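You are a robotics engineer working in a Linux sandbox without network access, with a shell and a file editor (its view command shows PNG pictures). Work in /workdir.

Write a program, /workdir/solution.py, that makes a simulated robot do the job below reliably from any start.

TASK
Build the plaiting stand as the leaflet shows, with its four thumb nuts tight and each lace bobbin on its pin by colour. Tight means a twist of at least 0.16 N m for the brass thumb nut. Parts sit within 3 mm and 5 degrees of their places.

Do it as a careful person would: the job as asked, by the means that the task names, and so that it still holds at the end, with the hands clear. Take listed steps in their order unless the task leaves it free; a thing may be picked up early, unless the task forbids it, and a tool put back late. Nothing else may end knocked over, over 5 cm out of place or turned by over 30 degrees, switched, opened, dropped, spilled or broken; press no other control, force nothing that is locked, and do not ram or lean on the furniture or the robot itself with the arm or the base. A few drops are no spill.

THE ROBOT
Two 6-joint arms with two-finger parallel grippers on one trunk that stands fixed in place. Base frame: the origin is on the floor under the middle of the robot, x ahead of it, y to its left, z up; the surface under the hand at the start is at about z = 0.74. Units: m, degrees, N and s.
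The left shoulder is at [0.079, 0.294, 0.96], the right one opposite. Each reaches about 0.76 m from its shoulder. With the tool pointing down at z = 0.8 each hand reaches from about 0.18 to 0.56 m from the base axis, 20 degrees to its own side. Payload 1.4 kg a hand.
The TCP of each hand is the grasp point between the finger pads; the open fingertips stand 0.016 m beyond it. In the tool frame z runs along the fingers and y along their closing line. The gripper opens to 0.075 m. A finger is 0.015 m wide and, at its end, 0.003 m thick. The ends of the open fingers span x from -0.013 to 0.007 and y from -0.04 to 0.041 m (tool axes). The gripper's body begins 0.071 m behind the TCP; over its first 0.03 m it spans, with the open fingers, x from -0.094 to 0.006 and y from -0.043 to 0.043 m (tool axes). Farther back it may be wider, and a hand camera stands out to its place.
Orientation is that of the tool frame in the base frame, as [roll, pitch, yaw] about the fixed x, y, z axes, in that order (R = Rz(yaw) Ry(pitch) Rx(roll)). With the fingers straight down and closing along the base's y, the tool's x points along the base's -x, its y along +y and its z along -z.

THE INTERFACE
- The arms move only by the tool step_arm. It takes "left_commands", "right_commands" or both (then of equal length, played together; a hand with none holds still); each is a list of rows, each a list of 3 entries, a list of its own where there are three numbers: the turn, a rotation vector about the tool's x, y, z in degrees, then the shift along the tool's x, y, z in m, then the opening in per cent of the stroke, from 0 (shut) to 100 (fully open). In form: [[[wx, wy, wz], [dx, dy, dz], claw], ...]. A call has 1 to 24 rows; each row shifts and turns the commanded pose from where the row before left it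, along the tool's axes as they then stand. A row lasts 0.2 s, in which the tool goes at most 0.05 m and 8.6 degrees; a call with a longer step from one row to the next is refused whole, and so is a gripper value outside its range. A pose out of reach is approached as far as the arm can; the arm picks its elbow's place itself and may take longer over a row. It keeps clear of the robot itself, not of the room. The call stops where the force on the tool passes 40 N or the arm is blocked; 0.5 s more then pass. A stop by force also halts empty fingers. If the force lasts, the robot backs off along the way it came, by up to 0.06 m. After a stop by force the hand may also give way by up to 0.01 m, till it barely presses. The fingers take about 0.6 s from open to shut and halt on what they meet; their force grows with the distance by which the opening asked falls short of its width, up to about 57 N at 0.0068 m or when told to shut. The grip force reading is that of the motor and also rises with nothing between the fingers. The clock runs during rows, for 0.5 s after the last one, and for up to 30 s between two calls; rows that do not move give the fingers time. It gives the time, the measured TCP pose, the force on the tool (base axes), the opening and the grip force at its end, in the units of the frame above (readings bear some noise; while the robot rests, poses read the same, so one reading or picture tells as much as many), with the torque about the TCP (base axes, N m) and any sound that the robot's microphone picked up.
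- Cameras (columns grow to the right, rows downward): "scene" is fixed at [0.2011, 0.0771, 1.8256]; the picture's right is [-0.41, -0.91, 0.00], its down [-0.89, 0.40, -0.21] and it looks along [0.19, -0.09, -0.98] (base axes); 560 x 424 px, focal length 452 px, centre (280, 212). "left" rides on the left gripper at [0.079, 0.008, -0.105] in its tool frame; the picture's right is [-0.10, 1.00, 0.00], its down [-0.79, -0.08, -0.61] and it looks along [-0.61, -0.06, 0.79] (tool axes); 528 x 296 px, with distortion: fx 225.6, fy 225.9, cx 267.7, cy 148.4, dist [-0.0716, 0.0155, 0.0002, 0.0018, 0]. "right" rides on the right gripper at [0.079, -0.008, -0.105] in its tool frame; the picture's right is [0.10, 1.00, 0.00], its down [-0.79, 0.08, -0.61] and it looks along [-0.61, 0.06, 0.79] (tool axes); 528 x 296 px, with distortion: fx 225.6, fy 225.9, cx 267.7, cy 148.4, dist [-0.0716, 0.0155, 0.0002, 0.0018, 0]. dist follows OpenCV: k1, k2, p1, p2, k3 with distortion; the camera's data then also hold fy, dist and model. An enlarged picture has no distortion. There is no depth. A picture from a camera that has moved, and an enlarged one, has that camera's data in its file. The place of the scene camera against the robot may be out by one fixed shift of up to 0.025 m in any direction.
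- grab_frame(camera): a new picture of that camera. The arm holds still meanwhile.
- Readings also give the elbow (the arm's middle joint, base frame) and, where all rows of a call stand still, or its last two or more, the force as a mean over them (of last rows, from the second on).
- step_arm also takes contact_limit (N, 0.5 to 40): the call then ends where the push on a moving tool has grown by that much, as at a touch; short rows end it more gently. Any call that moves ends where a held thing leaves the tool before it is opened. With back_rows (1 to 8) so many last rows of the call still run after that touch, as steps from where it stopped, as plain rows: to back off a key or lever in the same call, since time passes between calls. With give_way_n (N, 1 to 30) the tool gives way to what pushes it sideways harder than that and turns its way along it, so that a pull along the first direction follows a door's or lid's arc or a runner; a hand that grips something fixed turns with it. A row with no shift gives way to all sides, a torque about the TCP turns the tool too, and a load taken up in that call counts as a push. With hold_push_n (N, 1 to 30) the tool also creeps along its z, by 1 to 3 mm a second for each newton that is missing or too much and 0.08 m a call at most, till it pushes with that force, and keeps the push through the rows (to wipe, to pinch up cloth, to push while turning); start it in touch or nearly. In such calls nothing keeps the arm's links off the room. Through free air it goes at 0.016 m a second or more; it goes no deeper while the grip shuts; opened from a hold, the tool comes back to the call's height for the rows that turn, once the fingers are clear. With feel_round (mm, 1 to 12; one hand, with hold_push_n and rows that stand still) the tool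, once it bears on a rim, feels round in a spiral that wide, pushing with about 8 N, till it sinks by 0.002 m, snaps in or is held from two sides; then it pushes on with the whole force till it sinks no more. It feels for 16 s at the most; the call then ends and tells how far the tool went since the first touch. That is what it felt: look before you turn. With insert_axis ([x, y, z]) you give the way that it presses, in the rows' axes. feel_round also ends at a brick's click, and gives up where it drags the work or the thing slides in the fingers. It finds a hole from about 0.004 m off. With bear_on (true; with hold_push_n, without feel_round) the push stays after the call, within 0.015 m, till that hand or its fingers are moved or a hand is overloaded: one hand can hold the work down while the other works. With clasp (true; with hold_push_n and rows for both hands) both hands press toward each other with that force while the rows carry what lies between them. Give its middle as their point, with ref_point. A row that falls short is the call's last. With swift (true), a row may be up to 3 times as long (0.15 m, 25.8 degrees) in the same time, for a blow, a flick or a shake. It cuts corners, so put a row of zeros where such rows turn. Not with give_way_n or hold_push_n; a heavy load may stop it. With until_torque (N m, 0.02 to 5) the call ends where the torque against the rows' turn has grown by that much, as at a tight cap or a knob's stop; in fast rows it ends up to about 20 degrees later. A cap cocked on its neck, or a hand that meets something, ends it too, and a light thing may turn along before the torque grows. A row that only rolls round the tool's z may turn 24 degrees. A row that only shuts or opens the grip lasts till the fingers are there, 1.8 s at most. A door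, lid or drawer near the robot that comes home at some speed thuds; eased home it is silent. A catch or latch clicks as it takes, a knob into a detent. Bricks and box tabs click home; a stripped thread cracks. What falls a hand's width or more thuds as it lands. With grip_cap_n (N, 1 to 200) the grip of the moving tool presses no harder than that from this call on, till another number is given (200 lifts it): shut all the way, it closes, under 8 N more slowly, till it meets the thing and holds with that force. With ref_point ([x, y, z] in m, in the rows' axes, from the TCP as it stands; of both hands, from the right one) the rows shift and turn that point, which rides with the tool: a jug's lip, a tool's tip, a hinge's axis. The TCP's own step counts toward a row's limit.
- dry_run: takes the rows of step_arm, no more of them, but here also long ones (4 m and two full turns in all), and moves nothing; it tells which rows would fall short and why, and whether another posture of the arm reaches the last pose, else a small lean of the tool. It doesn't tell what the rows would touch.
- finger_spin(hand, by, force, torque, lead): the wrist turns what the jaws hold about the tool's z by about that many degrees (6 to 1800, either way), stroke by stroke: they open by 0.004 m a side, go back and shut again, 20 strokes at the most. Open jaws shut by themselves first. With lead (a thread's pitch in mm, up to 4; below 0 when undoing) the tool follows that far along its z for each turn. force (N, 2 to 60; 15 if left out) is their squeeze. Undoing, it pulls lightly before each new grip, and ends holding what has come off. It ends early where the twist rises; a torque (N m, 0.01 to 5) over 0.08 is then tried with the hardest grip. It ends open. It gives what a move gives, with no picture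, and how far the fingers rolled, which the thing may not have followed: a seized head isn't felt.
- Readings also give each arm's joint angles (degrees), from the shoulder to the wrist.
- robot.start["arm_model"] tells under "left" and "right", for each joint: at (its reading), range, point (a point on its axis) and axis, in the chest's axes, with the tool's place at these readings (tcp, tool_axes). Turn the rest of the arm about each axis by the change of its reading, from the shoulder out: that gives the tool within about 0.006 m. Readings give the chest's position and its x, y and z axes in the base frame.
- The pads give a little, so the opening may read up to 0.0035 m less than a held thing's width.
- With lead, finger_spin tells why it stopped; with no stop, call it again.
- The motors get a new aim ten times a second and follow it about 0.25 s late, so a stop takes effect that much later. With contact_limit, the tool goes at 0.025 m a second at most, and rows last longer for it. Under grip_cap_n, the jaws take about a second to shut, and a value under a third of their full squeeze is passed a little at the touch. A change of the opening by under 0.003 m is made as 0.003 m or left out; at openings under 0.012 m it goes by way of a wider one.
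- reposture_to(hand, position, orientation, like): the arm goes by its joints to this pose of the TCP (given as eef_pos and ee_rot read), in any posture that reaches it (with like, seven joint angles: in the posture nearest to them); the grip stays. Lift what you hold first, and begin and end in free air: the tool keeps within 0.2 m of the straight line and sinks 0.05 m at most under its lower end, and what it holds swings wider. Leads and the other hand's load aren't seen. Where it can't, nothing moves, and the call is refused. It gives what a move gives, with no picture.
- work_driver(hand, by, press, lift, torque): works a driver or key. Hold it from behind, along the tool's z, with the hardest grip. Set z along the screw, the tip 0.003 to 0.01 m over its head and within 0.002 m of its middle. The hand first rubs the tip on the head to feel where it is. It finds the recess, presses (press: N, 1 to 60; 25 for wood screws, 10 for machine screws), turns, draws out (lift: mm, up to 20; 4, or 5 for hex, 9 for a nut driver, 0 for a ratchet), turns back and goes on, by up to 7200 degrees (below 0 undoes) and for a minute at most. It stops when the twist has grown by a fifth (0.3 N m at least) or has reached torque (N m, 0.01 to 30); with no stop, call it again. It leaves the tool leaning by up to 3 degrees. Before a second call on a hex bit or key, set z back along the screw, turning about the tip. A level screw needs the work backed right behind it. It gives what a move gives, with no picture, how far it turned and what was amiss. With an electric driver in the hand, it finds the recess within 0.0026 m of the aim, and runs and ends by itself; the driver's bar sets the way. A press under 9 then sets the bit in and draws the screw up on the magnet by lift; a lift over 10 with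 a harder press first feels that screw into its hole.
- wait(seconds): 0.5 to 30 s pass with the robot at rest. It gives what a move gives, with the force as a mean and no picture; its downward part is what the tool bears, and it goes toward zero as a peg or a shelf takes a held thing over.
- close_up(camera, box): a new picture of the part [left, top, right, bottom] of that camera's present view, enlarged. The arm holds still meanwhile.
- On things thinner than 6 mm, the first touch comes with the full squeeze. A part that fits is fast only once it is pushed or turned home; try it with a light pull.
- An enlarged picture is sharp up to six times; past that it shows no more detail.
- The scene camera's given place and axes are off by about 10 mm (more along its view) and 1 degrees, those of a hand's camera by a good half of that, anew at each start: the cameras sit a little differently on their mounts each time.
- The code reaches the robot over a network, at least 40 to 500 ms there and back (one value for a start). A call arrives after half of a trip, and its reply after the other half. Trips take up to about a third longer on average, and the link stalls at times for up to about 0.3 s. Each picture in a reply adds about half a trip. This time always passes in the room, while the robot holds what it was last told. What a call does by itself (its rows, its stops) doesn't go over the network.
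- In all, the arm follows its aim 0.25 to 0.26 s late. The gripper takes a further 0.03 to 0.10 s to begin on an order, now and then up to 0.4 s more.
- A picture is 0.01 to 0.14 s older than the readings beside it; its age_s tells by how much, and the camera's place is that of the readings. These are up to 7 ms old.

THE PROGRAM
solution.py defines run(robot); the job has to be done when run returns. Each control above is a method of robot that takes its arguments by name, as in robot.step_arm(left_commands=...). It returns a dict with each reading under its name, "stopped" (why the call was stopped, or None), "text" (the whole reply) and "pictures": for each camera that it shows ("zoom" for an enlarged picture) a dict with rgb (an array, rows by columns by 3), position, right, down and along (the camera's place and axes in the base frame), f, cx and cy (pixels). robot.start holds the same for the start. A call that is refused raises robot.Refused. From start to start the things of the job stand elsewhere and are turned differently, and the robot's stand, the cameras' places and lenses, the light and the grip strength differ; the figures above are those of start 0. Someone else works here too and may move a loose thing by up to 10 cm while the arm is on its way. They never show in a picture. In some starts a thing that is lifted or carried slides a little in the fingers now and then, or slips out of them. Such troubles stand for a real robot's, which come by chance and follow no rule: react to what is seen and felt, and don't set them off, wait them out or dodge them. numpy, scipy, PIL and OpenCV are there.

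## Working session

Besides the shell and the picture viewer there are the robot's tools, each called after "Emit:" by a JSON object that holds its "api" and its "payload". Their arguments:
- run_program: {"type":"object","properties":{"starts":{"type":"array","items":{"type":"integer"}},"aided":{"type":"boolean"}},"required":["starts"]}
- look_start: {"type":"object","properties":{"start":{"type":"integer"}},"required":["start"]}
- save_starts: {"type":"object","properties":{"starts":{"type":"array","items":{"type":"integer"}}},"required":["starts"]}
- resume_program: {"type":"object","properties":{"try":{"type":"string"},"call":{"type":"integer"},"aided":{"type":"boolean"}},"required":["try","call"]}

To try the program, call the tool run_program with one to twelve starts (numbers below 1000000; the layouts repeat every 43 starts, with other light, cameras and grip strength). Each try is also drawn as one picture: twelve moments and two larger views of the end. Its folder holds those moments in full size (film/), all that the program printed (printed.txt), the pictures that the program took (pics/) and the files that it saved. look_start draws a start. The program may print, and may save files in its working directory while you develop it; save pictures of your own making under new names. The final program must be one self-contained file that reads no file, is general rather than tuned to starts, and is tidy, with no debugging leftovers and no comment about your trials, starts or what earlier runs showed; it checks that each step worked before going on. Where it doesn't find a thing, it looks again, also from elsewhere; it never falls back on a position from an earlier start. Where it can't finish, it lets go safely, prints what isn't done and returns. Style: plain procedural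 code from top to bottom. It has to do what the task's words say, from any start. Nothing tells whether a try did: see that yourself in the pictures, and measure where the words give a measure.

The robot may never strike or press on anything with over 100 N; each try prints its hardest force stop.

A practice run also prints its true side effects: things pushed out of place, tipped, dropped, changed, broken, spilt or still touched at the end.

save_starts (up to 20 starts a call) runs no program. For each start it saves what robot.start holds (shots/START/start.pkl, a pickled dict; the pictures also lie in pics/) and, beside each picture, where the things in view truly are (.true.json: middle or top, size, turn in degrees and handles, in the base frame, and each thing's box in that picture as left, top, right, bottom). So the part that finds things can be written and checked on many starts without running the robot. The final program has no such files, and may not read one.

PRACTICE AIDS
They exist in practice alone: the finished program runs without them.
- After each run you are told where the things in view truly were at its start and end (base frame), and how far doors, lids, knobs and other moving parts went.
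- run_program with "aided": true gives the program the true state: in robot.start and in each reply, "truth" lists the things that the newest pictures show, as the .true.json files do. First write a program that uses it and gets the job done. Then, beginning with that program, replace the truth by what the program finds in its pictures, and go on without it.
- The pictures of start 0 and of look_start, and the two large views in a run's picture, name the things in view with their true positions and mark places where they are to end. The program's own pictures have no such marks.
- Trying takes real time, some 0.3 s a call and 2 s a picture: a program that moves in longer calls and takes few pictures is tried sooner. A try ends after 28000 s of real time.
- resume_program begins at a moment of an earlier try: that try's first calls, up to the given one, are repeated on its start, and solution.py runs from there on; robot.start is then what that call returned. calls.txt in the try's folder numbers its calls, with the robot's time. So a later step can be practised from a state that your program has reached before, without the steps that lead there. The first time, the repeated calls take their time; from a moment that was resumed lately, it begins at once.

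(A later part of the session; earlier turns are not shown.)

```bash
cd /workdir/src; cat c_shapes.py d_world.py
```

```text
# ---------------------------------------------------------------- the gripper

TIP = np.array([7, 0, 16]) * MM    # midway between the fingertips' corners
FINGER = [(16, -6, 2.6), (-12, -32, 7.6), (-35, -60, 17.3), (-56, -94, 28), (-70, -94, 28)]   # z, far x, thickness


def gripper_blocks(opening):
    """Fingers and body, each as 2 x 2 x 2 corners in the tool frame, in mm."""
    blocks = [[[[(x, side * (opening / MM / 2 + y), z) for x in (7, far)] for y in (0, thick)]
               for z, far, thick in FINGER[i:i + 2]] for i in range(len(FINGER) - 1) for side in (1, -1)]
    return np.array(blocks + [[[[(x, y, z) for x in (7, -94)] for y in (-48, 48)] for z in (-66, -101)]])


@functools.lru_cache(None)
def gripper(opening):
    return sum((hull(block.reshape(8, 3)) for block in gripper_blocks(opening)), rod(32, -200, -101, -44))


@functools.lru_cache(None)
def gripper_balls(opening):
    """Balls (x, y, z, radius) that cover the hand and its camera."""
    balls = [(-44, 0, z, 34) for z in (-110, -135, -160, -185)] + [(x, 0, -118, 9) for x in (5, 20, 35, 50, 65)]
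    balls += [(86, y, -114, 19) for y in (-8, 8)]
    for block in gripper_blocks(opening):
        step = 4 if block[0, 0, 0, 2] > 0 else 10
        counts = [int(np.abs(np.diff(block, axis=k)).max() / step) + 2 for k in range(3)]
        a, b, c = (np.linspace([1, 0], [0, 1], n) for n in counts)
        lattice = np.einsum("ai,bj,ck,ijkd->abcd", a, b, c, block)
        skin = np.ones(counts, bool)
        skin[1:-1, 1:-1, 1:-1] = False
        balls += [(*p, 0) for p in lattice[skin]]
    return np.array(balls) * MM


def fingertips(opening):
    shape = []
    for side in (1, -1):
        corners = [(7, 12.0, -22), (7, 7.6, -11.6), (7, 2.6, 16), (7, 0.43, 16), (-6.2, 0.43, 16), (-20.1, 0.43, 0)]
        corners = [(x, side * (opening / MM / 2 + y), z) for x, y, z in corners]
        for a, b in zip(corners, corners[1:]):
            shape += edge(a, b, 1.0 if a[2] != b[2] else 4.0)
    return shape


# ---------------------------------------------------------------- the parts

TABLE_Z, BOARD_Z, FOOT_Z, TOP_Z = 0.740, 0.754, 0.7847, 0.8987
CORNERS = [(34, 34), (-34, 34), (-34, -34), (34, -34)]
PINS = [(72 * np.cos(a * DEG), 72 * np.sin(a * DEG)) for a in np.arange(22.5, 360, 45)]
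PIN_COLOURS = ["teal", "orange", "orange", "red", "red", "black", "black", "teal"]   # the label is at -x


def pin(r, tip, z0, z1, x=0, y=0, w=1.0):
    return rod(r, z0, z1 - 1.5, x, y, w=0.3 * w) + rod(tip, z0, z1, x, y, w=0) + ring(tip, z1, x, y, w=2 * w)


def leg(z=0.0, x=0, y=0):
    """A leg whose lower shoulder is at the height z."""
    shape = (box(9, 9, z, z + 100, x, y) + frame(8.9, 8.9, z + 100, x, y) + frame(9, 9, z, x, y)
             + pin(2.95, 2.05, z + 100, z + 124, x, y) + box(6, 6, z - 12.5, z, x, y))
    for a, b in itertools.product((8.9, -8.9), repeat=2):
        shape += edge((x + a, y + b, z), (x + a, y + b, z + 100), w=0.4)
    return shape


def tenon(z):
    return sum((edge((a, b, z), (a, b, z - 12.5)) for a, b in itertools.product((6, -6), repeat=2)), frame(6, 6, z - 12.5, w=0.5))


def bobbin():
    shape = rod(12.5, -14, 14, w=0.5) + rod(12.4, -17, 17, w=0)
    shape += ring(12.54, 17, w=0.4) + ring(13, 14.3) + ring(12.4, -14.2) + ring(13, -16.8, w=0.5)
    for end in (1, -1):
        shape += rod(12.8, *sorted((14.3 * end, 16.3 * end)), w=0)
        shape += ring(10.5, 17 * end) + ring(4.6, 17 * end) + ring(3.65, 17 * end, w=0.3)
    return shape


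def washer(r, bevel, hole, half):
    shape = rod(r, bevel - half, half - bevel, w=0.6) + rod(r - bevel, -half, half, w=0)
    for end in (1, -1):
        shape += ring(r, (half - bevel) * end, w=0.3) + ring(r - bevel, half * end) + ring(hole, half * end, w=1.5)
    return shape


BARE_FOOT = (frame(74.9, 74.9, 0, w=0.5) + box(75, 75, -30, 0) + pin(4, 2.84, 0, 30.2)
             + sum((frame(6.32, 6.32, 0, x, y) for x, y in CORNERS), []))
FOOT = BARE_FOOT + frame(8.1, 34.7, 0, -62.5)
LEGS = sum((leg(0, x, y) for x, y in CORNERS), [])
RACK_YS = (78, 26, -26, -78)
RACK = frame(16, 102.5, 14) + frame(16, 102.5, 0, w=0.4) + box(16, 102.5, 0, 14)
FULL_RACK = sum((leg(14, 0, y) for y in RACK_YS), RACK)
TABLE = box(900, 900, 0, TABLE_Z / MM)
BOARD = box(168, 363, -14, 0, -130, 226)
PEGS = sum((rod(5, 0, 4, -194, y, w=0) for y in (360, 413, 465, 517)), rod(6, 0, 4, -235, 107, w=0) + rod(6, 0, 4, -235, 184, w=0))
WALL = box(900, 50, 0, 900, 0, -490)
SLAB = box(125, 460, 845, 895, 42)    # the robot's own front
WEIGHT = washer(19, 0.55, 4.82, 6)
NUT = washer(10.5, 0.85, 3.9, 6)
BOBBIN = bobbin()
DISC = ring(83.1, 7, w=0.3) + ring(85.1, 5, w=0.3) + rod(85.1, -5, 5, w=0) + rod(83.1, -7, 7, w=0) + ring(26.15, 7)
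TOP = sum([ring(3.6, 7, x, y, w=2) for x, y in CORNERS] + [pin(3, 2, 7, 25, x, y) for x, y in PINS], DISC)
GUIDE = (ring(28, 10.5, w=0.4) + ring(29, 9.5, w=0.8) + ring(12, 10.2) + rod(29, 2.5, 9.5) + rod(28, 2.5, 10.5, w=0)
         + ring(29, 2.5, w=0.4) + rod(25.5, -8.5, 2.5, w=0.6) + ring(25.5, -8.5, w=0.3) + ring(12, -10.2)
         + rod(23.5, -10.5, 2.5, w=0))


def kind(name, count, shape, radius, half, width, grips, aside=0, square=False, flips=False):
    """Sizes in mm. width is what the jaws hold, grips are heights of the fingertips over the middle."""
    return Record(name=name, count=count, shape=shape, radius=radius * MM, half=half * MM, width=width * MM,
                  grips=np.array(grips) * MM, aside=aside * MM, square=square, flips=flips)


KINDS = {k.name: k for k in (
    kind("top", 1, TOP, 85, 7, 59.5, [-4], aside=54.8, square=True),
    kind("leg", 4, leg(-55), 9, 69, 18, [0, 14, 28], square=True),
    kind("guide", 1, GUIDE, 29, 10.5, 58, [3.3]),
    kind("weight", 2, WEIGHT, 19, 6, 38, [-4.3, -1], flips=True),
    kind("bobbin", 8, BOBBIN, 12.9, 17, 25.5, [-5, 3], flips=True),
    kind("nut", 4, NUT, 10.5, 6, 21, [-4.3, -1], flips=True))}


# ---------------------------------------------------------------- keeping clear of things

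def things(*without):
    """Shapes and poses of all that stands about, without the given parts and what the hands hold."""
    gone = without + tuple(arm.part for arm in ARM.values())
    fixed = [(SLAB, np.eye(4))] + [(FOOT, S.foot)] * (S.foot is not None) + [(RACK, S.rack)] * (S.rack is not None)
    return fixed + [(p.kind.shape, p.T) for p in S.parts if not any(p is g for g in gone)]


def solids(*without):
    """The things' rods and boxes as arrays: axes, middles, half sizes and the radii round them."""
    R, middle, half, radius = [], [], [], []
    for shape, T in things(*without) + S.keep_off + [(TABLE, np.eye(4))]:
        for form, _, *a in shape:
            if form in ("rod", "box"):
                R.append(T[:3, :3])
                middle.append(act(T, (a[0], a[1], (a[2] + a[3]) / 2)))
                half.append((a[4:] if form == "box" else [0, 0]) + [(a[3] - a[2]) / 2])
                radius.append(a[4] if form == "rod" else 0)
    return [np.array(v, np.float32) for v in (R, middle, half, radius)]


def distances(world, P):
    R, middle, half, radius = world
    q = np.abs((P.astype(np.float32) - middle[:, None]) @ R) - half[:, None]
    side = np.hypot(np.maximum(q[..., 0], 0), np.maximum(q[..., 1], 0)) + np.minimum(q[..., :2].max(2), 0) - radius[:, None]
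    return np.hypot(np.maximum(side, 0), np.maximum(q[..., 2], 0)) + np.minimum(np.maximum(side, q[..., 2]), 0)


def clearance(world, balls):
    """The least room between the balls and the solids, as far as it is under 3 cm."""
    middle = balls[:, :3].mean(0)
    size = (np.linalg.norm(balls[:, :3] - middle, axis=1) + balls[:, 3]).max()
    near = distances(world, middle[None])[:, 0] < size + 0.03
    if not near.any():
        return 0.03
    return min(0.03, float((distances([v[near] for v in world], balls[:, :3]) - balls[:, 3]).min()))


def part_balls(k, T):
    rim = np.array([(np.cos(a), np.sin(a), 0) for a in np.arange(0, 360, 360 / (12 + k.radius // 0.004)) * DEG])
    P = [rim * k.radius * r + [0, 0, z] for r in (1, 0.6) for z in np.linspace(-k.half, k.half, int(k.half / 0.008) + 2)]
    return np.pad(act(T, np.vstack(P)), ((0, 0), (0, 1)))


def room_around(hand, T, world, opening, load=np.zeros((0, 4))):
    """The clearance of the hand at the pose T, of the balls it carries, and of its forearm."""
    balls = np.vstack([gripper_balls(round(opening, 3)), load])
    balls[:, :3] = act(T, balls[:, :3])
    elbow, wrist, _ = chain(hand, chain_angles(hand, T))
    forearm = np.pad(np.linspace(wrist, elbow, 6), ((0, 0), (0, 1)), constant_values=0.045)
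    return min(clearance(world, balls), clearance(world, forearm))


def within_reach(hand, T):
    """T, drawn toward the shoulder as far as the arm needs."""
    inward = -rz(bearing(hand, T[:3, 3]))[:, 0]
    drawn = (shift(*inward * d) @ T for d in np.arange(0, 0.3, 0.005))
    return next((X for X in drawn if room(hand, X) > 2), None)


def route(hand, start, goal, opening):
    """The lowest way up, across and down that stays clear of all things, as its three stretches."""
    arm, world = ARM[hand], solids()
    load = part_balls(arm.part.kind, arm.hold) if arm.part else np.zeros((0, 4))
    free = lambda T: room_around(hand, T, world, opening, load)
    ends = [min(free(T), 0.016) - 1.5 * MM for T in (start, goal)]
    best = -0.008, None
    for z in np.arange(min(start[2, 3], goal[2, 3]), max(start[2, 3], goal[2, 3], 0.95) + 0.15, 0.015):
        A, B = (T if z <= T[2, 3] else within_reach(hand, shift(z=z - T[2, 3]) @ T) for T in (start, goal))
        if A is None or B is None:
            break
        spare = np.inf
        for path, need in ((swing(hand, A, B, 0.015), 0.016), (line(start, A, 0.01), ends[0]), (line(B, goal, 0.01), ends[1])):
            for T in path:
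                if spare > best[0]:
                    spare = min(spare, free(T) - need)
        if spare > best[0]:
            best = spare, (A, B)
        if spare >= 0:
            break
    return best[1]


def travel(hand, goal, opening=None):
    """Takes the hand to the pose goal on a clear way."""
    arm, start = ARM[hand], tool(hand)
    opening = arm.opening if opening is None or arm.part else opening
    via = route(hand, start, goal, arm.gap if arm.part else max(opening, arm.gap))
    if via is None:
        raise Trouble(f"no clear way for the {hand} hand")
    A, B = via
    step = 0.025 if arm.part else 0.04
    ways = [[start] + line(start, A, 0.01), [A] + swing(hand, A, B, 0.01), [B] + line(B, goal, 0.01)]
    up, across, down = (eased(hand, way, step) if length(gap(way[0], way[-1])) > 1e-6 else [] for way in ways)
    if up and opening > arm.opening:
        stopped = drive(hand, up) or drive(hand, across + down + [goal], opening)
    else:
        stopped = drive(hand, up + across + down + [goal], opening)
    if stopped or length(gap(tool(hand), goal)[:3]) > 0.015:
        raise Trouble(f"the {hand} hand did not get through")


def take_turn(hand):
    """Parks the other hand, so that this one has the table to itself."""
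    other = OTHER[hand]
    rest = tool_pose([0.24, 0.385 * SIDE[other], 1.0], 0, 5)
    if length(gap(tool(other), rest)[:3]) > 0.02:
        travel(other, rest, STROKE)


# ---------------------------------------------------------------- looking at a place

def view_pose(hand, target, yaw, tilt, distance, rise=16.0):
    """A tool pose whose camera sees target from distance, rise degrees clear of the fingertips."""
    T = tool_pose(np.zeros(3), yaw, tilt)
    eye = T @ ARM[hand].mount
    ray = eye[:3, :3] @ [0, -np.sin(rise * DEG), np.cos(rise * DEG)]
    return shift(*(target - distance * ray - eye[:3, 3])) @ T


def go_and_see(target, distance, hands=tuple(SIDE), aside=0, slant=0, without=()):
    """Brings a camera to see target, as nearly as can be from the side and at the slant asked for."""
    world, cover, options = solids(), things(*without), []
    for hand, turned, tilt, farther in itertools.product(hands, range(-90, 91, 15), range(-10, 51, 10), (0, 0.03, 0.06, 0.1)):
        T = view_pose(hand, target, bearing(hand, target) + turned, tilt, distance + farther)
        if room(hand, T) > 4:
            cost = abs(turned - aside) / 4 + abs(tilt - slant) + 300 * farther + 50 * length(target - ARM[hand].base)
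            options.append((cost, hand, T))
    for _, hand, T in sorted(options, key=lambda o: o[0]):
        eye = Record(eye=T @ ARM[hand].mount)
        if unhidden(eye, target + grid(0.01, 0.01) + 3 * MM * UP, cover).mean() > 0.7:
            if room_around(hand, T, world, STROKE) > 0.02:
                take_turn(hand)
                travel(hand, T, STROKE)
                return hand
    raise Trouble("a place cannot be seen")
```

```bash
cd /workdir/src; cat e_calib.py f_find.py
```

```text
# ---------------------------------------------------------------- calibrating the arms on the foot

def begin(robot):
    S.robot, S.parts, S.foot, S.rack, S.dropped, S.failed = robot, [], None, None, None, []
    side = min(-555, robot.start["right_eef_pos"][1] / MM - 125)
    S.keep_off = [(box(600, 900, 0, 895, 700) + box(900, 50, 0, 1600, 0, side), np.eye(4))]
    for hand in SIDE:
        base = np.array(robot.start["arm_model"][hand]["point"][0]) * [1, 1, 0] + robot.start["chest position"]
        ARM[hand] = Record(base=base, offset=np.zeros(6), fixing=np.eye(4), opening=STROKE, part=None, views=[], tips=[])
    note(robot.start)
    for hand, arm in ARM.items():
        arm.lens = robot.start["pictures"][hand]
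        arm.mount = arm.given_mount = inv(chain(hand, arm.read)[2]) @ stated_pose(arm.lens)
        arm.aim = arm.read.copy()


def adjust():
    """Joint offsets, arm fixings, camera mounts and the foot's place that best explain all views of foot and fingers."""
    spread = np.r_[np.tile(np.r_[0.6, 0.4, 0.45, 2.5, 2, 3, np.repeat([4.5 * MM, 0.35 * DEG, 1.4 * MM, 0.18 * DEG], 3)], 2),
                   0.1, 0.1, 1.0]

    def unpack(x):
        x = x * spread
        for hand, own in zip(SIDE, (x[:18], x[18:36])):
            arm, s = ARM[hand], SIDE[hand]
            # The readings are squared up at the tool, so a wrist's offset comes with a shift of the whole arm.
            usual = np.array([4.1 * own[3], -s * (1.3 + 1.1 * own[4]), -3.1, 0.36 * s, -0.65, 0]) * np.repeat([MM, DEG], 3)
            arm.offset = own[:6]
            arm.mount = arm.given_mount @ nudge(np.eye(4), own[6:12])
            arm.fixing = nudge(shift(*arm.base), usual + own[12:]) @ shift(*-arm.base)
        return nudge(S.foot, np.r_[x[36:38], 0, 0, 0, x[38]])

    def misses(x):
        foot = unpack(x)
        seen = [gap(forward(hand, read) @ arm.mount @ X, foot) / np.repeat([0.8 * MM, 0.18 * DEG], 3)
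                for hand, arm in ARM.items() for read, X, _ in arm.views]
        seen += [(act(arm.mount, tip) - TIP) / (0.5 * MM) for arm in ARM.values() for tip in arm.tips]
        return np.concatenate([x] + [m / np.sqrt(np.sqrt(1 + m @ m / 12)) for m in seen])

    S.foot = unpack(least_squares(misses, np.zeros(39), max_nfev=15).x)


def view_fingers(hand):
    """Finds the fingertips in their camera's picture, for the calibration."""
    arm, T = ARM[hand], tool(hand)
    pic = snap(hand, T[:3, 3], 0.13)
    pic.img, pic.hands = 255 * (pic.img / 255) ** 0.6, []
    far = T[:3, 3] - pic.eye[:3, 3]
    seen, share = max((locate(fingertips(arm.gap), shift(*far * k) @ T, [pic], [6, 6, 6, 0.4, 0.4, 0.4], 0.015)
                       for k in (-0.06, -0.03, 0, 0.03, 0.06)), key=lambda g: g[1])
    log("fingers", hand, round(share, 2), np.round(act(inv(T) @ seen, TIP) / MM - TIP / MM, 1))  #DBG
    show("fingers", [pic], [(fingertips(arm.gap), seen)])  #DBG
    if share > 0.7:
        arm.tips.append(act(inv(pic.eye) @ seen, TIP))


def search_foot(pic):
    """The foot's pose in a wide picture, if it is there."""
    found = []
    centre = pic.eye[:3, 3] + pic.eye[:3, :3] @ [0, -0.2, 1] * 0.3
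    for x, y, yaw, z in itertools.product((-0.07, 0.07), (-0.14, 0, 0.14), range(0, 90, 6), (-0.015, 0.015)):
        T, shifts = pose(rz(yaw), (centre[0] + x, centre[1] + y, FOOT_Z + z)), grid(0.07, 0.005)
        scores = scan(BARE_FOOT, T, pic, shifts, 3.0, spacing=7)
        found.append((scores.max(), shift(*shifts[scores.argmax()]) @ T))
    best = None, 0.0
    for _, T in sorted(found, key=lambda f: -f[0])[:8]:
        best = max(best, fit(BARE_FOOT, T, [pic], [20, 20, 20, 4, 4, 6], (10, 8, 6, 4, 3, 3, 2)), key=lambda g: g[1])
    log("search_foot", best[1])  #DBG
    return best[0] if best[1] > 0.7 else None


def add_view(hand, pic, seen):
    ARM[hand].views.append((pic.read, inv(pic.eye) @ seen, pic))
    adjust()


def find_foot():
    for x, y in ((0.47, 0.07), (0.42, 0.15), (0.45, -0.05), (0.55, 0.1), (0.35, 0.05), (0.5, 0.25), (0.45, -0.2)):
        target = np.array([x, y, FOOT_Z])
        hand = go_and_see(target, 0.32, slant=10)
        pic = snap(hand, target, 0.5)
        seen = search_foot(pic)
        if seen is not None:
            S.foot = pose(rz(heading(seen[:3, 0])), [*seen[:2, 3], FOOT_Z])
            return add_view(hand, pic, seen)
    raise Trouble("the stand's foot is not to be found")


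def view_foot(hand):
    """Fits the foot in a new picture and, if it is clear, adds that view to the calibration."""
    reach = 0.02 if ARM[hand].views else 0.05
    pic = snap(hand, S.foot[:3, 3], 0.26 + 2 * reach)
    best = S.foot, 0.0
    for yaw, far in itertools.product((0, -5, 5), (0, -0.05, 0.05)):
        start = nudge(S.foot, np.r_[(S.foot[:3, 3] - pic.eye[:3, 3]) * far, 0, 0, yaw * DEG])
        best = max(best, locate(BARE_FOOT, start, [pic], [20, 20, 20, 5, 5, 5], reach), key=lambda g: g[1])
        if best[1] > 0.85:
            break
    log("view_foot", hand, round(best[1], 2), np.round(gap(best[0], S.foot) / np.repeat([MM, DEG], 3), 1))  #DBG
    show("foot", [pic], [(BARE_FOOT, best[0])])  #DBG
    if best[1] > 0.72:
        add_view(hand, pic, best[0])


def label_side():
    """By how much the foot's frame has to be turned for the white label to lie toward -x."""
    patch = np.array([(-62.5 + x, y, 0) for x in (-6, 6) for y in range(-32, 33, 4)]) * MM
    brightness = []
    for quarter in range(4):
        seen = [colour(pic, act(pic.eye @ X @ pose(rz(90 * quarter)), patch)) for arm in ARM.values() for _, X, pic in arm.views]
        brightness.append(np.median([c.min() for c in seen if c is not None] or [0]))
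    log("label", brightness)  #DBG
    if max(brightness) < 1.5 * sorted(brightness)[-2]:
        raise Trouble("the foot's label is not to be seen")
    return pose(rz(90 * np.argmax(brightness)))


def calibrate():
    find_foot()
    for hand in SIDE:
        for aside, slant, distance in ((0, 15, 0.3), (50, 5, 0.25), (45, 35, 0.32), (0, 35, 0.26), (-45, 35, 0.32),
                                       (-50, 5, 0.25), (0, 0, 0.22)):
            go_and_see(S.foot[:3, 3], distance, [hand], aside, slant)
            view_foot(hand)
            if len(ARM[hand].tips) < 3:
                view_fingers(hand)
        if len(ARM[hand].views) < 3:
            raise Trouble(f"the {hand} camera does not see the foot well")
    adjust()
    for hand, arm in ARM.items(): log(hand, "rms", np.sqrt(np.mean([(gap(forward(hand, r) @ arm.mount @ X, S.foot) / np.repeat([MM, DEG], 3)) ** 2 for r, X, _ in arm.views], 0)).round(2))  #DBG
    S.foot = S.foot @ label_side()
    for arm in ARM.values(): arm.views = []  #DBG
    log("foot", S.foot[:3, 3], heading(S.foot[:3, 0]))  #DBG
    for hand in SIDE: log(hand, ARM[hand].offset.round(2), (gap(ARM[hand].mount, ARM[hand].given_mount) / np.repeat([MM, DEG], 3)).round(2), [((act(ARM[hand].mount, t) - TIP) / MM).round(1) for t in ARM[hand].tips])  #DBG


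# ---------------------------------------------------------------- finding the parts

TINTS = {"black": (55, 53, 54), "teal": (50, 130, 140), "red": (135, 53, 51), "orange": (200, 116, 66)}
OVERVIEW = [(-60, -150), (-230, -150), (-230, 40), (-70, 40), (-230, 230), (-230, 420), (-60, 420), (-60, 590), (-230, 590)]


def of_kind(name):
    return [p for p in S.parts if p.kind.name == name]


def loose(name):
    return [p for p in of_kind(name) if p.seat is None]


def missing(k):
    return k.count - len(of_kind(k.name))


def forget(part):
    S.parts = [p for p in S.parts if p is not part]


def floor_under(p):
    """The height of the table, the board, the foot or the seated top, whichever bears a thing at p."""
    x, y, _ = act(inv(S.rack), p) / MM
    u, v, w = act(inv(S.foot), p) / MM
    if np.hypot(u, v) < 85 and w > 100 and any(top.seat for top in of_kind("top")):
        return TOP_Z
    if max(abs(u), abs(v)) < 75:
        return FOOT_Z
    return BOARD_Z if abs(x + 130) < 174 and abs(y - 226) < 369 else TABLE_Z


def rest_height(k, R):
    return k.half * abs(R[2, 2]) + k.radius * np.hypot(R[0, 2], R[1, 2])


def attitudes(k, upset):
    """The ways in which a part may lie: upright, or else every other way."""
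    if k.name == "leg":
        return [rz(yaw) @ ry(90) for yaw in range(0, 360, 8)] * upset
    if not upset:
        return [np.eye(3)]
    if k.name == "top":
        return [rz(yaw) @ ry(12) for yaw in range(0, 360, 90)]
    tilted = [rz(yaw) @ ry(slope) for yaw in range(0, 360, 45) for slope in (22, 45)]
    lying = [rz(yaw) @ ry(90) for yaw in range(0, 180 if k.flips else 360, 15)]
    return tilted + lying + [ry(180)] * (not k.flips)


def on_ray(pic, p, z):
    eye = pic.eye[:3, 3]
    return eye + (p - eye) * (z - eye[2]) / (p[2] - eye[2])


def candidates(shape, pic, poses, reach):
    """Scores and places for a shape in the picture, within reach of each of the poses; the best come first."""
    found = []
    for T in poses:
        cells = grid(reach + 0.035, 0.07) + T[:3, 3]
        for cell in cells[inside(pic, pixels(pic, cells), -40)]:
            shifts = grid(0.036, 1.5 * length(cell - pic.eye[:3, 3]) / pic.f + 0.5 * MM)
            scores = scan(shape, pose(T[:3, :3], cell), pic, shifts, 1.6, (), 5)
            found += [(score, pose(T[:3, :3], cell + d)) for score, d in peaks(scores, shifts, 3, 0.015) if score > 0.25]
    return sorted(found, key=lambda f: -f[0])


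def stands_out(k, T, pic):
    """The share of a part's image that has a colour unlike all that lies round it."""
    uv = pixels(pic, part_balls(k, T)[:, :3])
    middle, rim = uv.mean(0), uv[ConvexHull(uv, qhull_options="QJ").vertices]
    d = np.log(sample(pic.img, middle + 0.7 * (uv[::3] - middle)) + 8)[:, None] - np.log(sample(pic.img, middle + 1.3 * (rim - middle)) + 8)
    unlike = np.linalg.norm(d - 0.65 * d.mean(2, keepdims=True), axis=2) > 0.2
    return float(np.mean(unlike.mean(1) ** 4))


def is_new(k, T, pic, cover):
    """Whether a part may lie at T, in plain view and clear of what is known."""
    p, core = T[:3, 3], lambda other: min(other.radius, other.half)
    return (inside(pic, pixels(pic, p), 10) and act(inv(S.rack), p)[0] < 0.09
            and all(length(p - q.T[:3, 3]) > core(k) + core(q.kind) - 2 * MM for q in S.parts)
            and abs(p[2] - rest_height(k, T) - floor_under(p)) < 0.025 and unhidden(pic, p[None] + 2 * MM * UP, cover)[0])


def tint_of(k, T, pic, others):
    """The colour of a part's upper face, or of its side where it lies."""
    a = np.arange(0, 360, 15) * DEG
    face = np.column_stack([0.6 * k.radius * np.cos(a), 0.6 * k.radius * np.sin(a), k.half * np.sign(T[2, 2]) + 0 * a])
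    side = np.outer(np.cos(a), 0.6 * k.half * UP)
    return colour(pic, act(T, face if abs(T[2, 2]) > 0.6 else side), others)


def hue_gap(tint, name):
    return length(np.diff(np.log(tint / TINTS[name])))


def colour_fits(k, tint):
    if tint is None:
        return False
    if k.name == "guide":
        return tint.min() > 120 and tint.max() < 1.4 * tint.min()
    if k.name == "bobbin":
        return hue_gap(tint, "black") > 0.4 or tint.max() < 100
    return tint[0] > 1.2 * tint[2] or tint.min() > 200


def measure(k, T, pic, others, reach=0.0):
    """Fits a loose part near the pose T; where that agrees with the picture, its height is taken from what bears it."""
    doubt = [12, 12, 4, 1.5, 1.5, 10] if reach and lean(T) < 3 else [12, 12, 12, 10, 10, 10]
    if reach:
        T, share = locate(k.shape, T, [pic], doubt, reach, others)
    else:
        T, share = fit(k.shape, T, [pic], doubt, (10, 7, 5, 3, 2, 2), others)
    if k.flips and T[2, 2] < 0:
        T = T @ pose(ry(180))
    for R, slope in [(rz(heading(T[:3, 0])), 0.3)] * bool(lean(T) < 20) + [(T[:3, :3], 3)]:
        levels = [floor_under(T[:3, 3] + d) + rest_height(k, R) for d in grid(0.016, 0.016)]
        level = min(levels, key=lambda z: abs(z - T[2, 3]))
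        if abs(level - T[2, 3]) < 0.04 * length(T[:3, 3] - pic.eye[:3, 3]):
            rested = pose(R, on_ray(pic, T[:3, 3], level))
            rested, rested_share = fit(k.shape, rested, [pic], [10, 10, 0.5, slope, slope, 5], (5, 3, 2, 2), others)
            if rested_share > share - 0.16 or rested[:3, 2] @ T[:3, 2] > np.cos(6 * DEG):
                return rested, max(share, rested_share)
    return T, share


def likely_places(k, pic, upset):
    """The few places in a wide picture that look most like a part of the kind."""
    below = on_ray(pic, act(pic.eye, [*(np.array(pic.img.shape[1::-1]) / 2 - pic.c) / pic.f, 1]), BOARD_Z - 4 * MM)
    areas = [(below + 0.018 * UP * (k.name == "top"), 0.25)]
    areas += [(np.r_[S.foot[:2, 3], z], 0.07) for z in (FOOT_Z, TOP_Z) if S.dropped is not None and k.name != "top"]
    cover, rated, kept = things() + pic.hands, [], []
    for centre, reach in areas:
        poses = [pose(R, centre + rest_height(k, R) * UP) for R in attitudes(k, upset)]
        for score, T in candidates(DISC if k.name == "top" else k.shape, pic, poses, reach)[:600]:
            rated.append((score * (0.2 + stands_out(k, T, pic)), T))
    for rating, T in sorted(rated, key=lambda r: -r[0])[:100]:
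        if len(kept) < missing(k) + 1 and rating > 0.25 and all(length(T[:3, 3] - p) > 0.015 for p in kept):
            if is_new(k, T, pic, cover) and colour_fits(k, tint_of(k, T, pic, cover)):
                log("   likely", k.name, round(rating, 2), (T[:3, 3] / MM).round(), round(lean(T)))  #DBG
                kept.append(T[:3, 3])
    return kept


def close_width(k):
    return 0.07 + max(2.2 * k.radius, 3.4 * k.half)


def examine(k, p, pic, cover):
    """The pose in which a part near the point p fits an enlarged picture best, and how well."""
    spins = [rz(a) for a in range(0, 90, 3)] if k.name == "top" else [np.eye(3)]
    shifts, tried = grid(0.008 + 0.1 * k.radius, 3 * length(p - pic.eye[:3, 3]) / pic.f), []
    for R, spin in itertools.product(attitudes(k, False) + attitudes(k, True), spins):
        T = pose(R @ spin, on_ray(pic, p, floor_under(p) + rest_height(k, R) + 0.014 * (k.name == "top")))
        scores = scan(k.shape, T, pic, shifts, 3.5, cover + pic.hands, 10)
        tried.append((scores.max() + 0.1 * (lean(T) < 1), shift(*shifts[scores.argmax()]) @ T))
    fits = [measure(k, T, pic, cover) for _, T in sorted(tried, key=lambda t: -t[0])[:6]]
    ray = (p - pic.eye[:3, 3]) / length(p - pic.eye[:3, 3])
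    fits = [(T, share * (k.half > k.radius or abs(T[:3, 2] @ ray) > 0.25)) for T, share in fits]    # seen on edge, a disc is like any edge
    T, share = max(fits, key=lambda f: f[1] + 0.08 * (lean(f[0]) < 3))
    return T, share - 0.4 * max(0, 0.85 - share_shown(k.shape, T, pic, cover)) - max(0, 0.4 - stands_out(k, T, pic))


def discover(k, hand, wide, upset, least):
    """Takes note of the parts of a kind that the hand's camera sees and that are not known yet."""
    for p in likely_places(k, wide, upset):
        if missing(k):
            pic, cover = snap(hand, p, close_width(k)), things()
            T, share = examine(k, p, pic, cover)
            tint = tint_of(k, T, pic, cover)
            log("   seen", k.name, round(share, 2), round(share_shown(k.shape, T, pic, cover), 2), round(stands_out(k, T, pic), 2), (T[:3, 3] / MM).round(), round(lean(T)), None if tint is None else tint.round(), missing(k), is_new(k, T, pic, cover), colour_fits(k, tint))  #DBG
            show("seen_" + k.name, [pic], [(k.shape, T)], cover)  #DBG
            if share > least and is_new(k, T, pic, cover) and colour_fits(k, tint):
                S.parts.append(Record(kind=k, T=T, tint=tint, seat=None, tight=False))


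def find_rack():
    guess = np.r_[S.foot[:2, 3] + [0.085, -0.23], BOARD_Z]
    for aside, slant in ((0, 15), (30, 25), (-30, 25), (0, 35)):
        pic = snap(go_and_see(guess + 0.04 * UP, 0.3, aside=aside, slant=slant), guess + 0.05 * UP, 0.45)
        places = candidates(FULL_RACK, pic, [pose(rz(yaw), guess) for yaw in range(-6, 7, 3)], 0.07)[:8]
        fits = [fit(FULL_RACK, T, [pic], [10, 10, 3, 0.4, 0.4, 3]) for _, T in places]
        T, share = max(fits + [(None, 0)], key=lambda f: f[1])
        log("rack", share)  #DBG
        if share > 0.6:
            show("rack", [pic], [(FULL_RACK, T)])  #DBG
            S.rack = pose(rz(heading(T[:3, 0])), [*T[:2, 3], BOARD_Z])
            S.parts += [Record(kind=KINDS["leg"], T=S.rack @ shift(0, y * MM, 0.069), tint=None, seat=None) for y in RACK_YS]
            return
    raise Trouble("the rack with the legs is not to be found")


def search(kinds, near=None, rounds=3):
    """Looks for the missing parts of the kinds: round the point near, then all over the board."""
    board = [act(S.rack, np.array([x, y, 0]) * MM) for x, y in OVERVIEW]
    tours = [([near], 0, 0, 0.66), ([near], 50, 20, 0.62), ([near], -50, 20, 0.58)] * (near is not None)
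    tours += [(board, 0, 0, 0.66), (board[::-1], 40, 15, 0.62), (board, -40, 15, 0.55)][:rounds]
    for (places, aside, slant, least), upset in itertools.product(tours, (False, True)):
        for p in places:
            if not any(missing(k) for k in kinds):
                return
            try:
                hand = go_and_see(p, 0.3, aside=aside, slant=slant)
            except Trouble:
                continue
            wide = snap(hand, p, 0.42)
            for k in filter(missing, kinds):
                discover(k, hand, wide, upset, least)
            show("search", [wide], [(p.kind.shape, p.T) for p in S.parts])  #DBG


def survey():
    find_rack()
    S.keep_off = [(WALL + box(400, 600, 0, 50, -100, 226), S.rack)]
    search(list(KINDS.values()), rounds=2)
    S.keep_off = [(WALL + BOARD + PEGS, S.rack)]
```

```bash
cd /workdir/src; cat g_grip.py
```

```text
# ---------------------------------------------------------------- planning a grip

MARGIN = 5 * MM    # between an open finger and the part


def grip_pose(k, tilt, height, side=1):
    """The tool's pose in the frame of a part that it holds with the fingers tilted."""
    R = tool_pose(np.zeros(3), 0, tilt)[:3, :3]
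    corner, other_corner = R @ TIP, R @ (TIP - [13 * MM, 0, 0])
    behind = np.interp(tilt, [-30, 0, 90], [6, 7.5, -7.5]) * MM
    return pose(R, [-behind - corner[0], side * k.aside, height - min(corner[2], other_corner[2])])


def turns(k, T):
    """The poses in which a part looks the same as at T."""
    return [T @ pose(rz(a)) for a in range(0, 360, 90 if k.square else 15)]


def strain(hand, T, rise):
    """How awkward the tool pose T and the rise above it are for the arm; poses that have failed count as awkward."""
    low, high = (joints(hand, X) for X in (T, shift(z=rise) @ T))
    slack = np.min([low - LIMITS[:, 0], LIMITS[:, 1] - low, high - LIMITS[:, 0], LIMITS[:, 1] - high], 0)
    if slack.min() < 4:
        return np.inf
    misses = [gap(T, X) for X in S.failed if length(T[:3, 3] - X[:3, 3]) < 0.03]
    return (max(0, 14 - slack.min()) + max(0, 30 - slack[2]) / 3 + abs(low[4] - 90) / 6 + abs(low[5]) / 20
            + 20 * max(0, T[2, 2] + 0.6) + 12 * sum(length(d[3:]) < 22 * DEG for d in misses))


def easiest(hand, part, poses, grip, world, opening, rise):
    """Of the poses of a part, the one at which the hand can best hold and see it, and its cost."""
    best = np.inf, None
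    for cost, P in sorted(((strain(hand, P @ grip, rise), P) for P in poses), key=lambda o: o[0]):
        if cost < best[0] and room_around(hand, P @ grip, world, opening) > 0.4 * MM:
            free = min(room_around(hand, shift(z=z) @ P @ grip, world, opening) for z in (5 * MM, 0.02))
            if free > 2.5 * MM:
                lifted = shift(z=0.012) @ P
                seen = unhidden(Record(eye=lifted @ grip @ ARM[hand].mount), part_balls(part.kind, lifted)[::5, :3], things(part))
                best = min(best, (cost + 5 * max(0, 6.5 - free / MM) + 20 * (1 - seen.mean()), P), key=lambda b: b[0])
    return best


def plan_move(part, start, goals, rise):
    """The best hand and grip to take a part from the pose start to one of the poses goals, or None."""
    k, world, best = part.kind, solids(part), None
    opening = min(k.width + 2 * MARGIN, STROKE)
    starts = turns(k, start) + turns(k, start @ pose(ry(180))) * (k.flips and is_lying(start))
    slope = 5 * round(lean(start) / 5)
    tilts = range(30, 136, 5) if is_lying(start) else range(-50 - slope, 81 + slope, 5)
    options = itertools.product(tilts, enumerate(k.grips), (1, -1) if k.aside else (1,), SIDE)
    for cost, tilt, height, side, hand in sorted((abs(t - 10) / 3 + 4 * i, t, h, s, hand) for t, (i, h), s, hand in options):
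        if best and cost >= best.cost:
            break
        grip = grip_pose(k, tilt, height, side)
        there, Q = easiest(hand, part, goals, grip, world, opening, rise)
        if Q is not None and not (best and cost + there >= best.cost):
            here, P = easiest(hand, part, starts, grip, world, opening, 0.045)
            if P is not None and not (best and cost + there + here >= best.cost):
                best = Record(cost=cost + there + here, part=part, hand=hand, grip=grip, start=P, goal=Q, opening=opening)
                best.tilt = tilt  #DBG
    if best: log("plan", k.name, best.hand, "tilt", best.tilt, "cost", round(best.cost, 1), "yaws", round(heading(best.start[:3, 0])), round(heading(best.goal[:3, 0])))  #DBG
    return best


# ---------------------------------------------------------------- picking up

def check_neighbours(part, pic):
    """Follows the loose parts that the picture should show, and forgets those that are gone."""
    for other in [p for p in S.parts if p.seat is None and p is not part and p.kind.radius < 0.05 and not p.kind.square]:
        cover, rim = things(other), part_balls(other.kind, other.T)[:, :3]
        if inside(pic, pixels(pic, rim), 8).all() and unhidden(pic, rim + 2 * MM * UP, cover + pic.hands).mean() > 0.9:
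            T, share = measure(other.kind, other.T, pic, cover, 0.008)
            if share < 0.4:
                log("   gone:", other.kind.name, other.T[:3, 3], share)  #DBG
                forget(other)
            elif share > 0.6 and length(T[:3, 3] - other.T[:3, 3]) > 3 * MM:
                other.T = T


def inspect(plan):
    """Measures the part from just above its grip. Returns whether the plan still holds."""
    part, k, hand = plan.part, plan.part.kind, plan.hand
    take_turn(hand)
    travel(hand, shift(z=0.04) @ plan.start @ plan.grip, plan.opening)
    count, wide = len(S.parts), snap(hand, plan.start[:3, 3], 0.3)
    close = snap(hand, plan.start[:3, 3], close_width(k))
    T, share = measure(k, plan.start, close, things(part), 0.012)
    log("inspect", k.name, round(share, 2), (gap(T, plan.start) / np.repeat([MM, DEG], 3)).round(1))  #DBG
    show("inspect_" + k.name, [wide, close], [(k.shape, T)], things(part))  #DBG
    if share < 0.45:
        S.failed.append(plan.start @ plan.grip)
        forget(part)
    else:
        tint = tint_of(k, T, close, things(part))
        part.T, part.tint = T, part.tint if tint is None else tint
    check_neighbours(part, wide)
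    moved = gap(T, plan.start)
    plan.start = T
    if len(S.parts) < count:
        search([k for k in KINDS.values() if missing(k)], part.T[:3, 3], rounds=0)
        return False
    return length(moved[:3]) < 6 * MM and length(moved[3:]) < 6 * DEG


def squared(k, hold, grip):
    """The part's pose in the tool as the closed jaws centre and align it."""
    planned = inv(grip)
    d = gap(hold, planned)
    return nudge(planned, d * [1, 0, 1, 0, 1, 0])


def take(plan):
    """Grips the part and lifts it clear."""
    k, hand, arm = plan.part.kind, plan.hand, ARM[plan.hand]
    goal = plan.start @ plan.grip
    S.failed.append(goal)
    if glide(hand, shift(z=0.012) @ goal, 0.012) or settle(hand, shift(z=0.012) @ goal, 2 * MM, 3 * MM) > 4 * MM or glide(hand, goal, 0.004):
        raise Trouble(f"the way to the {k.name} is blocked")
    settle(hand, goal, 1.2 * MM, 1.0 * MM, 3)
    before = tool(hand)
    log("   at grip", (gap(before, goal) / np.repeat([MM, DEG], 3)).round(1))  #DBG
    if before[2, 3] - goal[2, 3] > 3 * MM:
        raise Trouble(f"the fingers do not get round the {k.name}")
    stand_still(hand, 1, 0.0)
    log("   closed", arm.gap, S.reply[hand + "_grip_force"], (gap(tool(hand), before) / np.repeat([MM, DEG], 3)).round(1))  #DBG
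    if abs(arm.gap + 1.5 * MM - k.width) > 3.5 * MM:
        stand_still(hand, 1, plan.opening)
        raise Trouble(f"the {k.name} is not between the fingers")
    S.failed.pop()
    arm.part, arm.plan, arm.held = plan.part, plan, arm.gap
    arm.hold = squared(k, inv(tool(hand)) @ plan.start, plan.grip)
    glide(hand, shift(z=0.03) @ tool(hand), 0.006)
```

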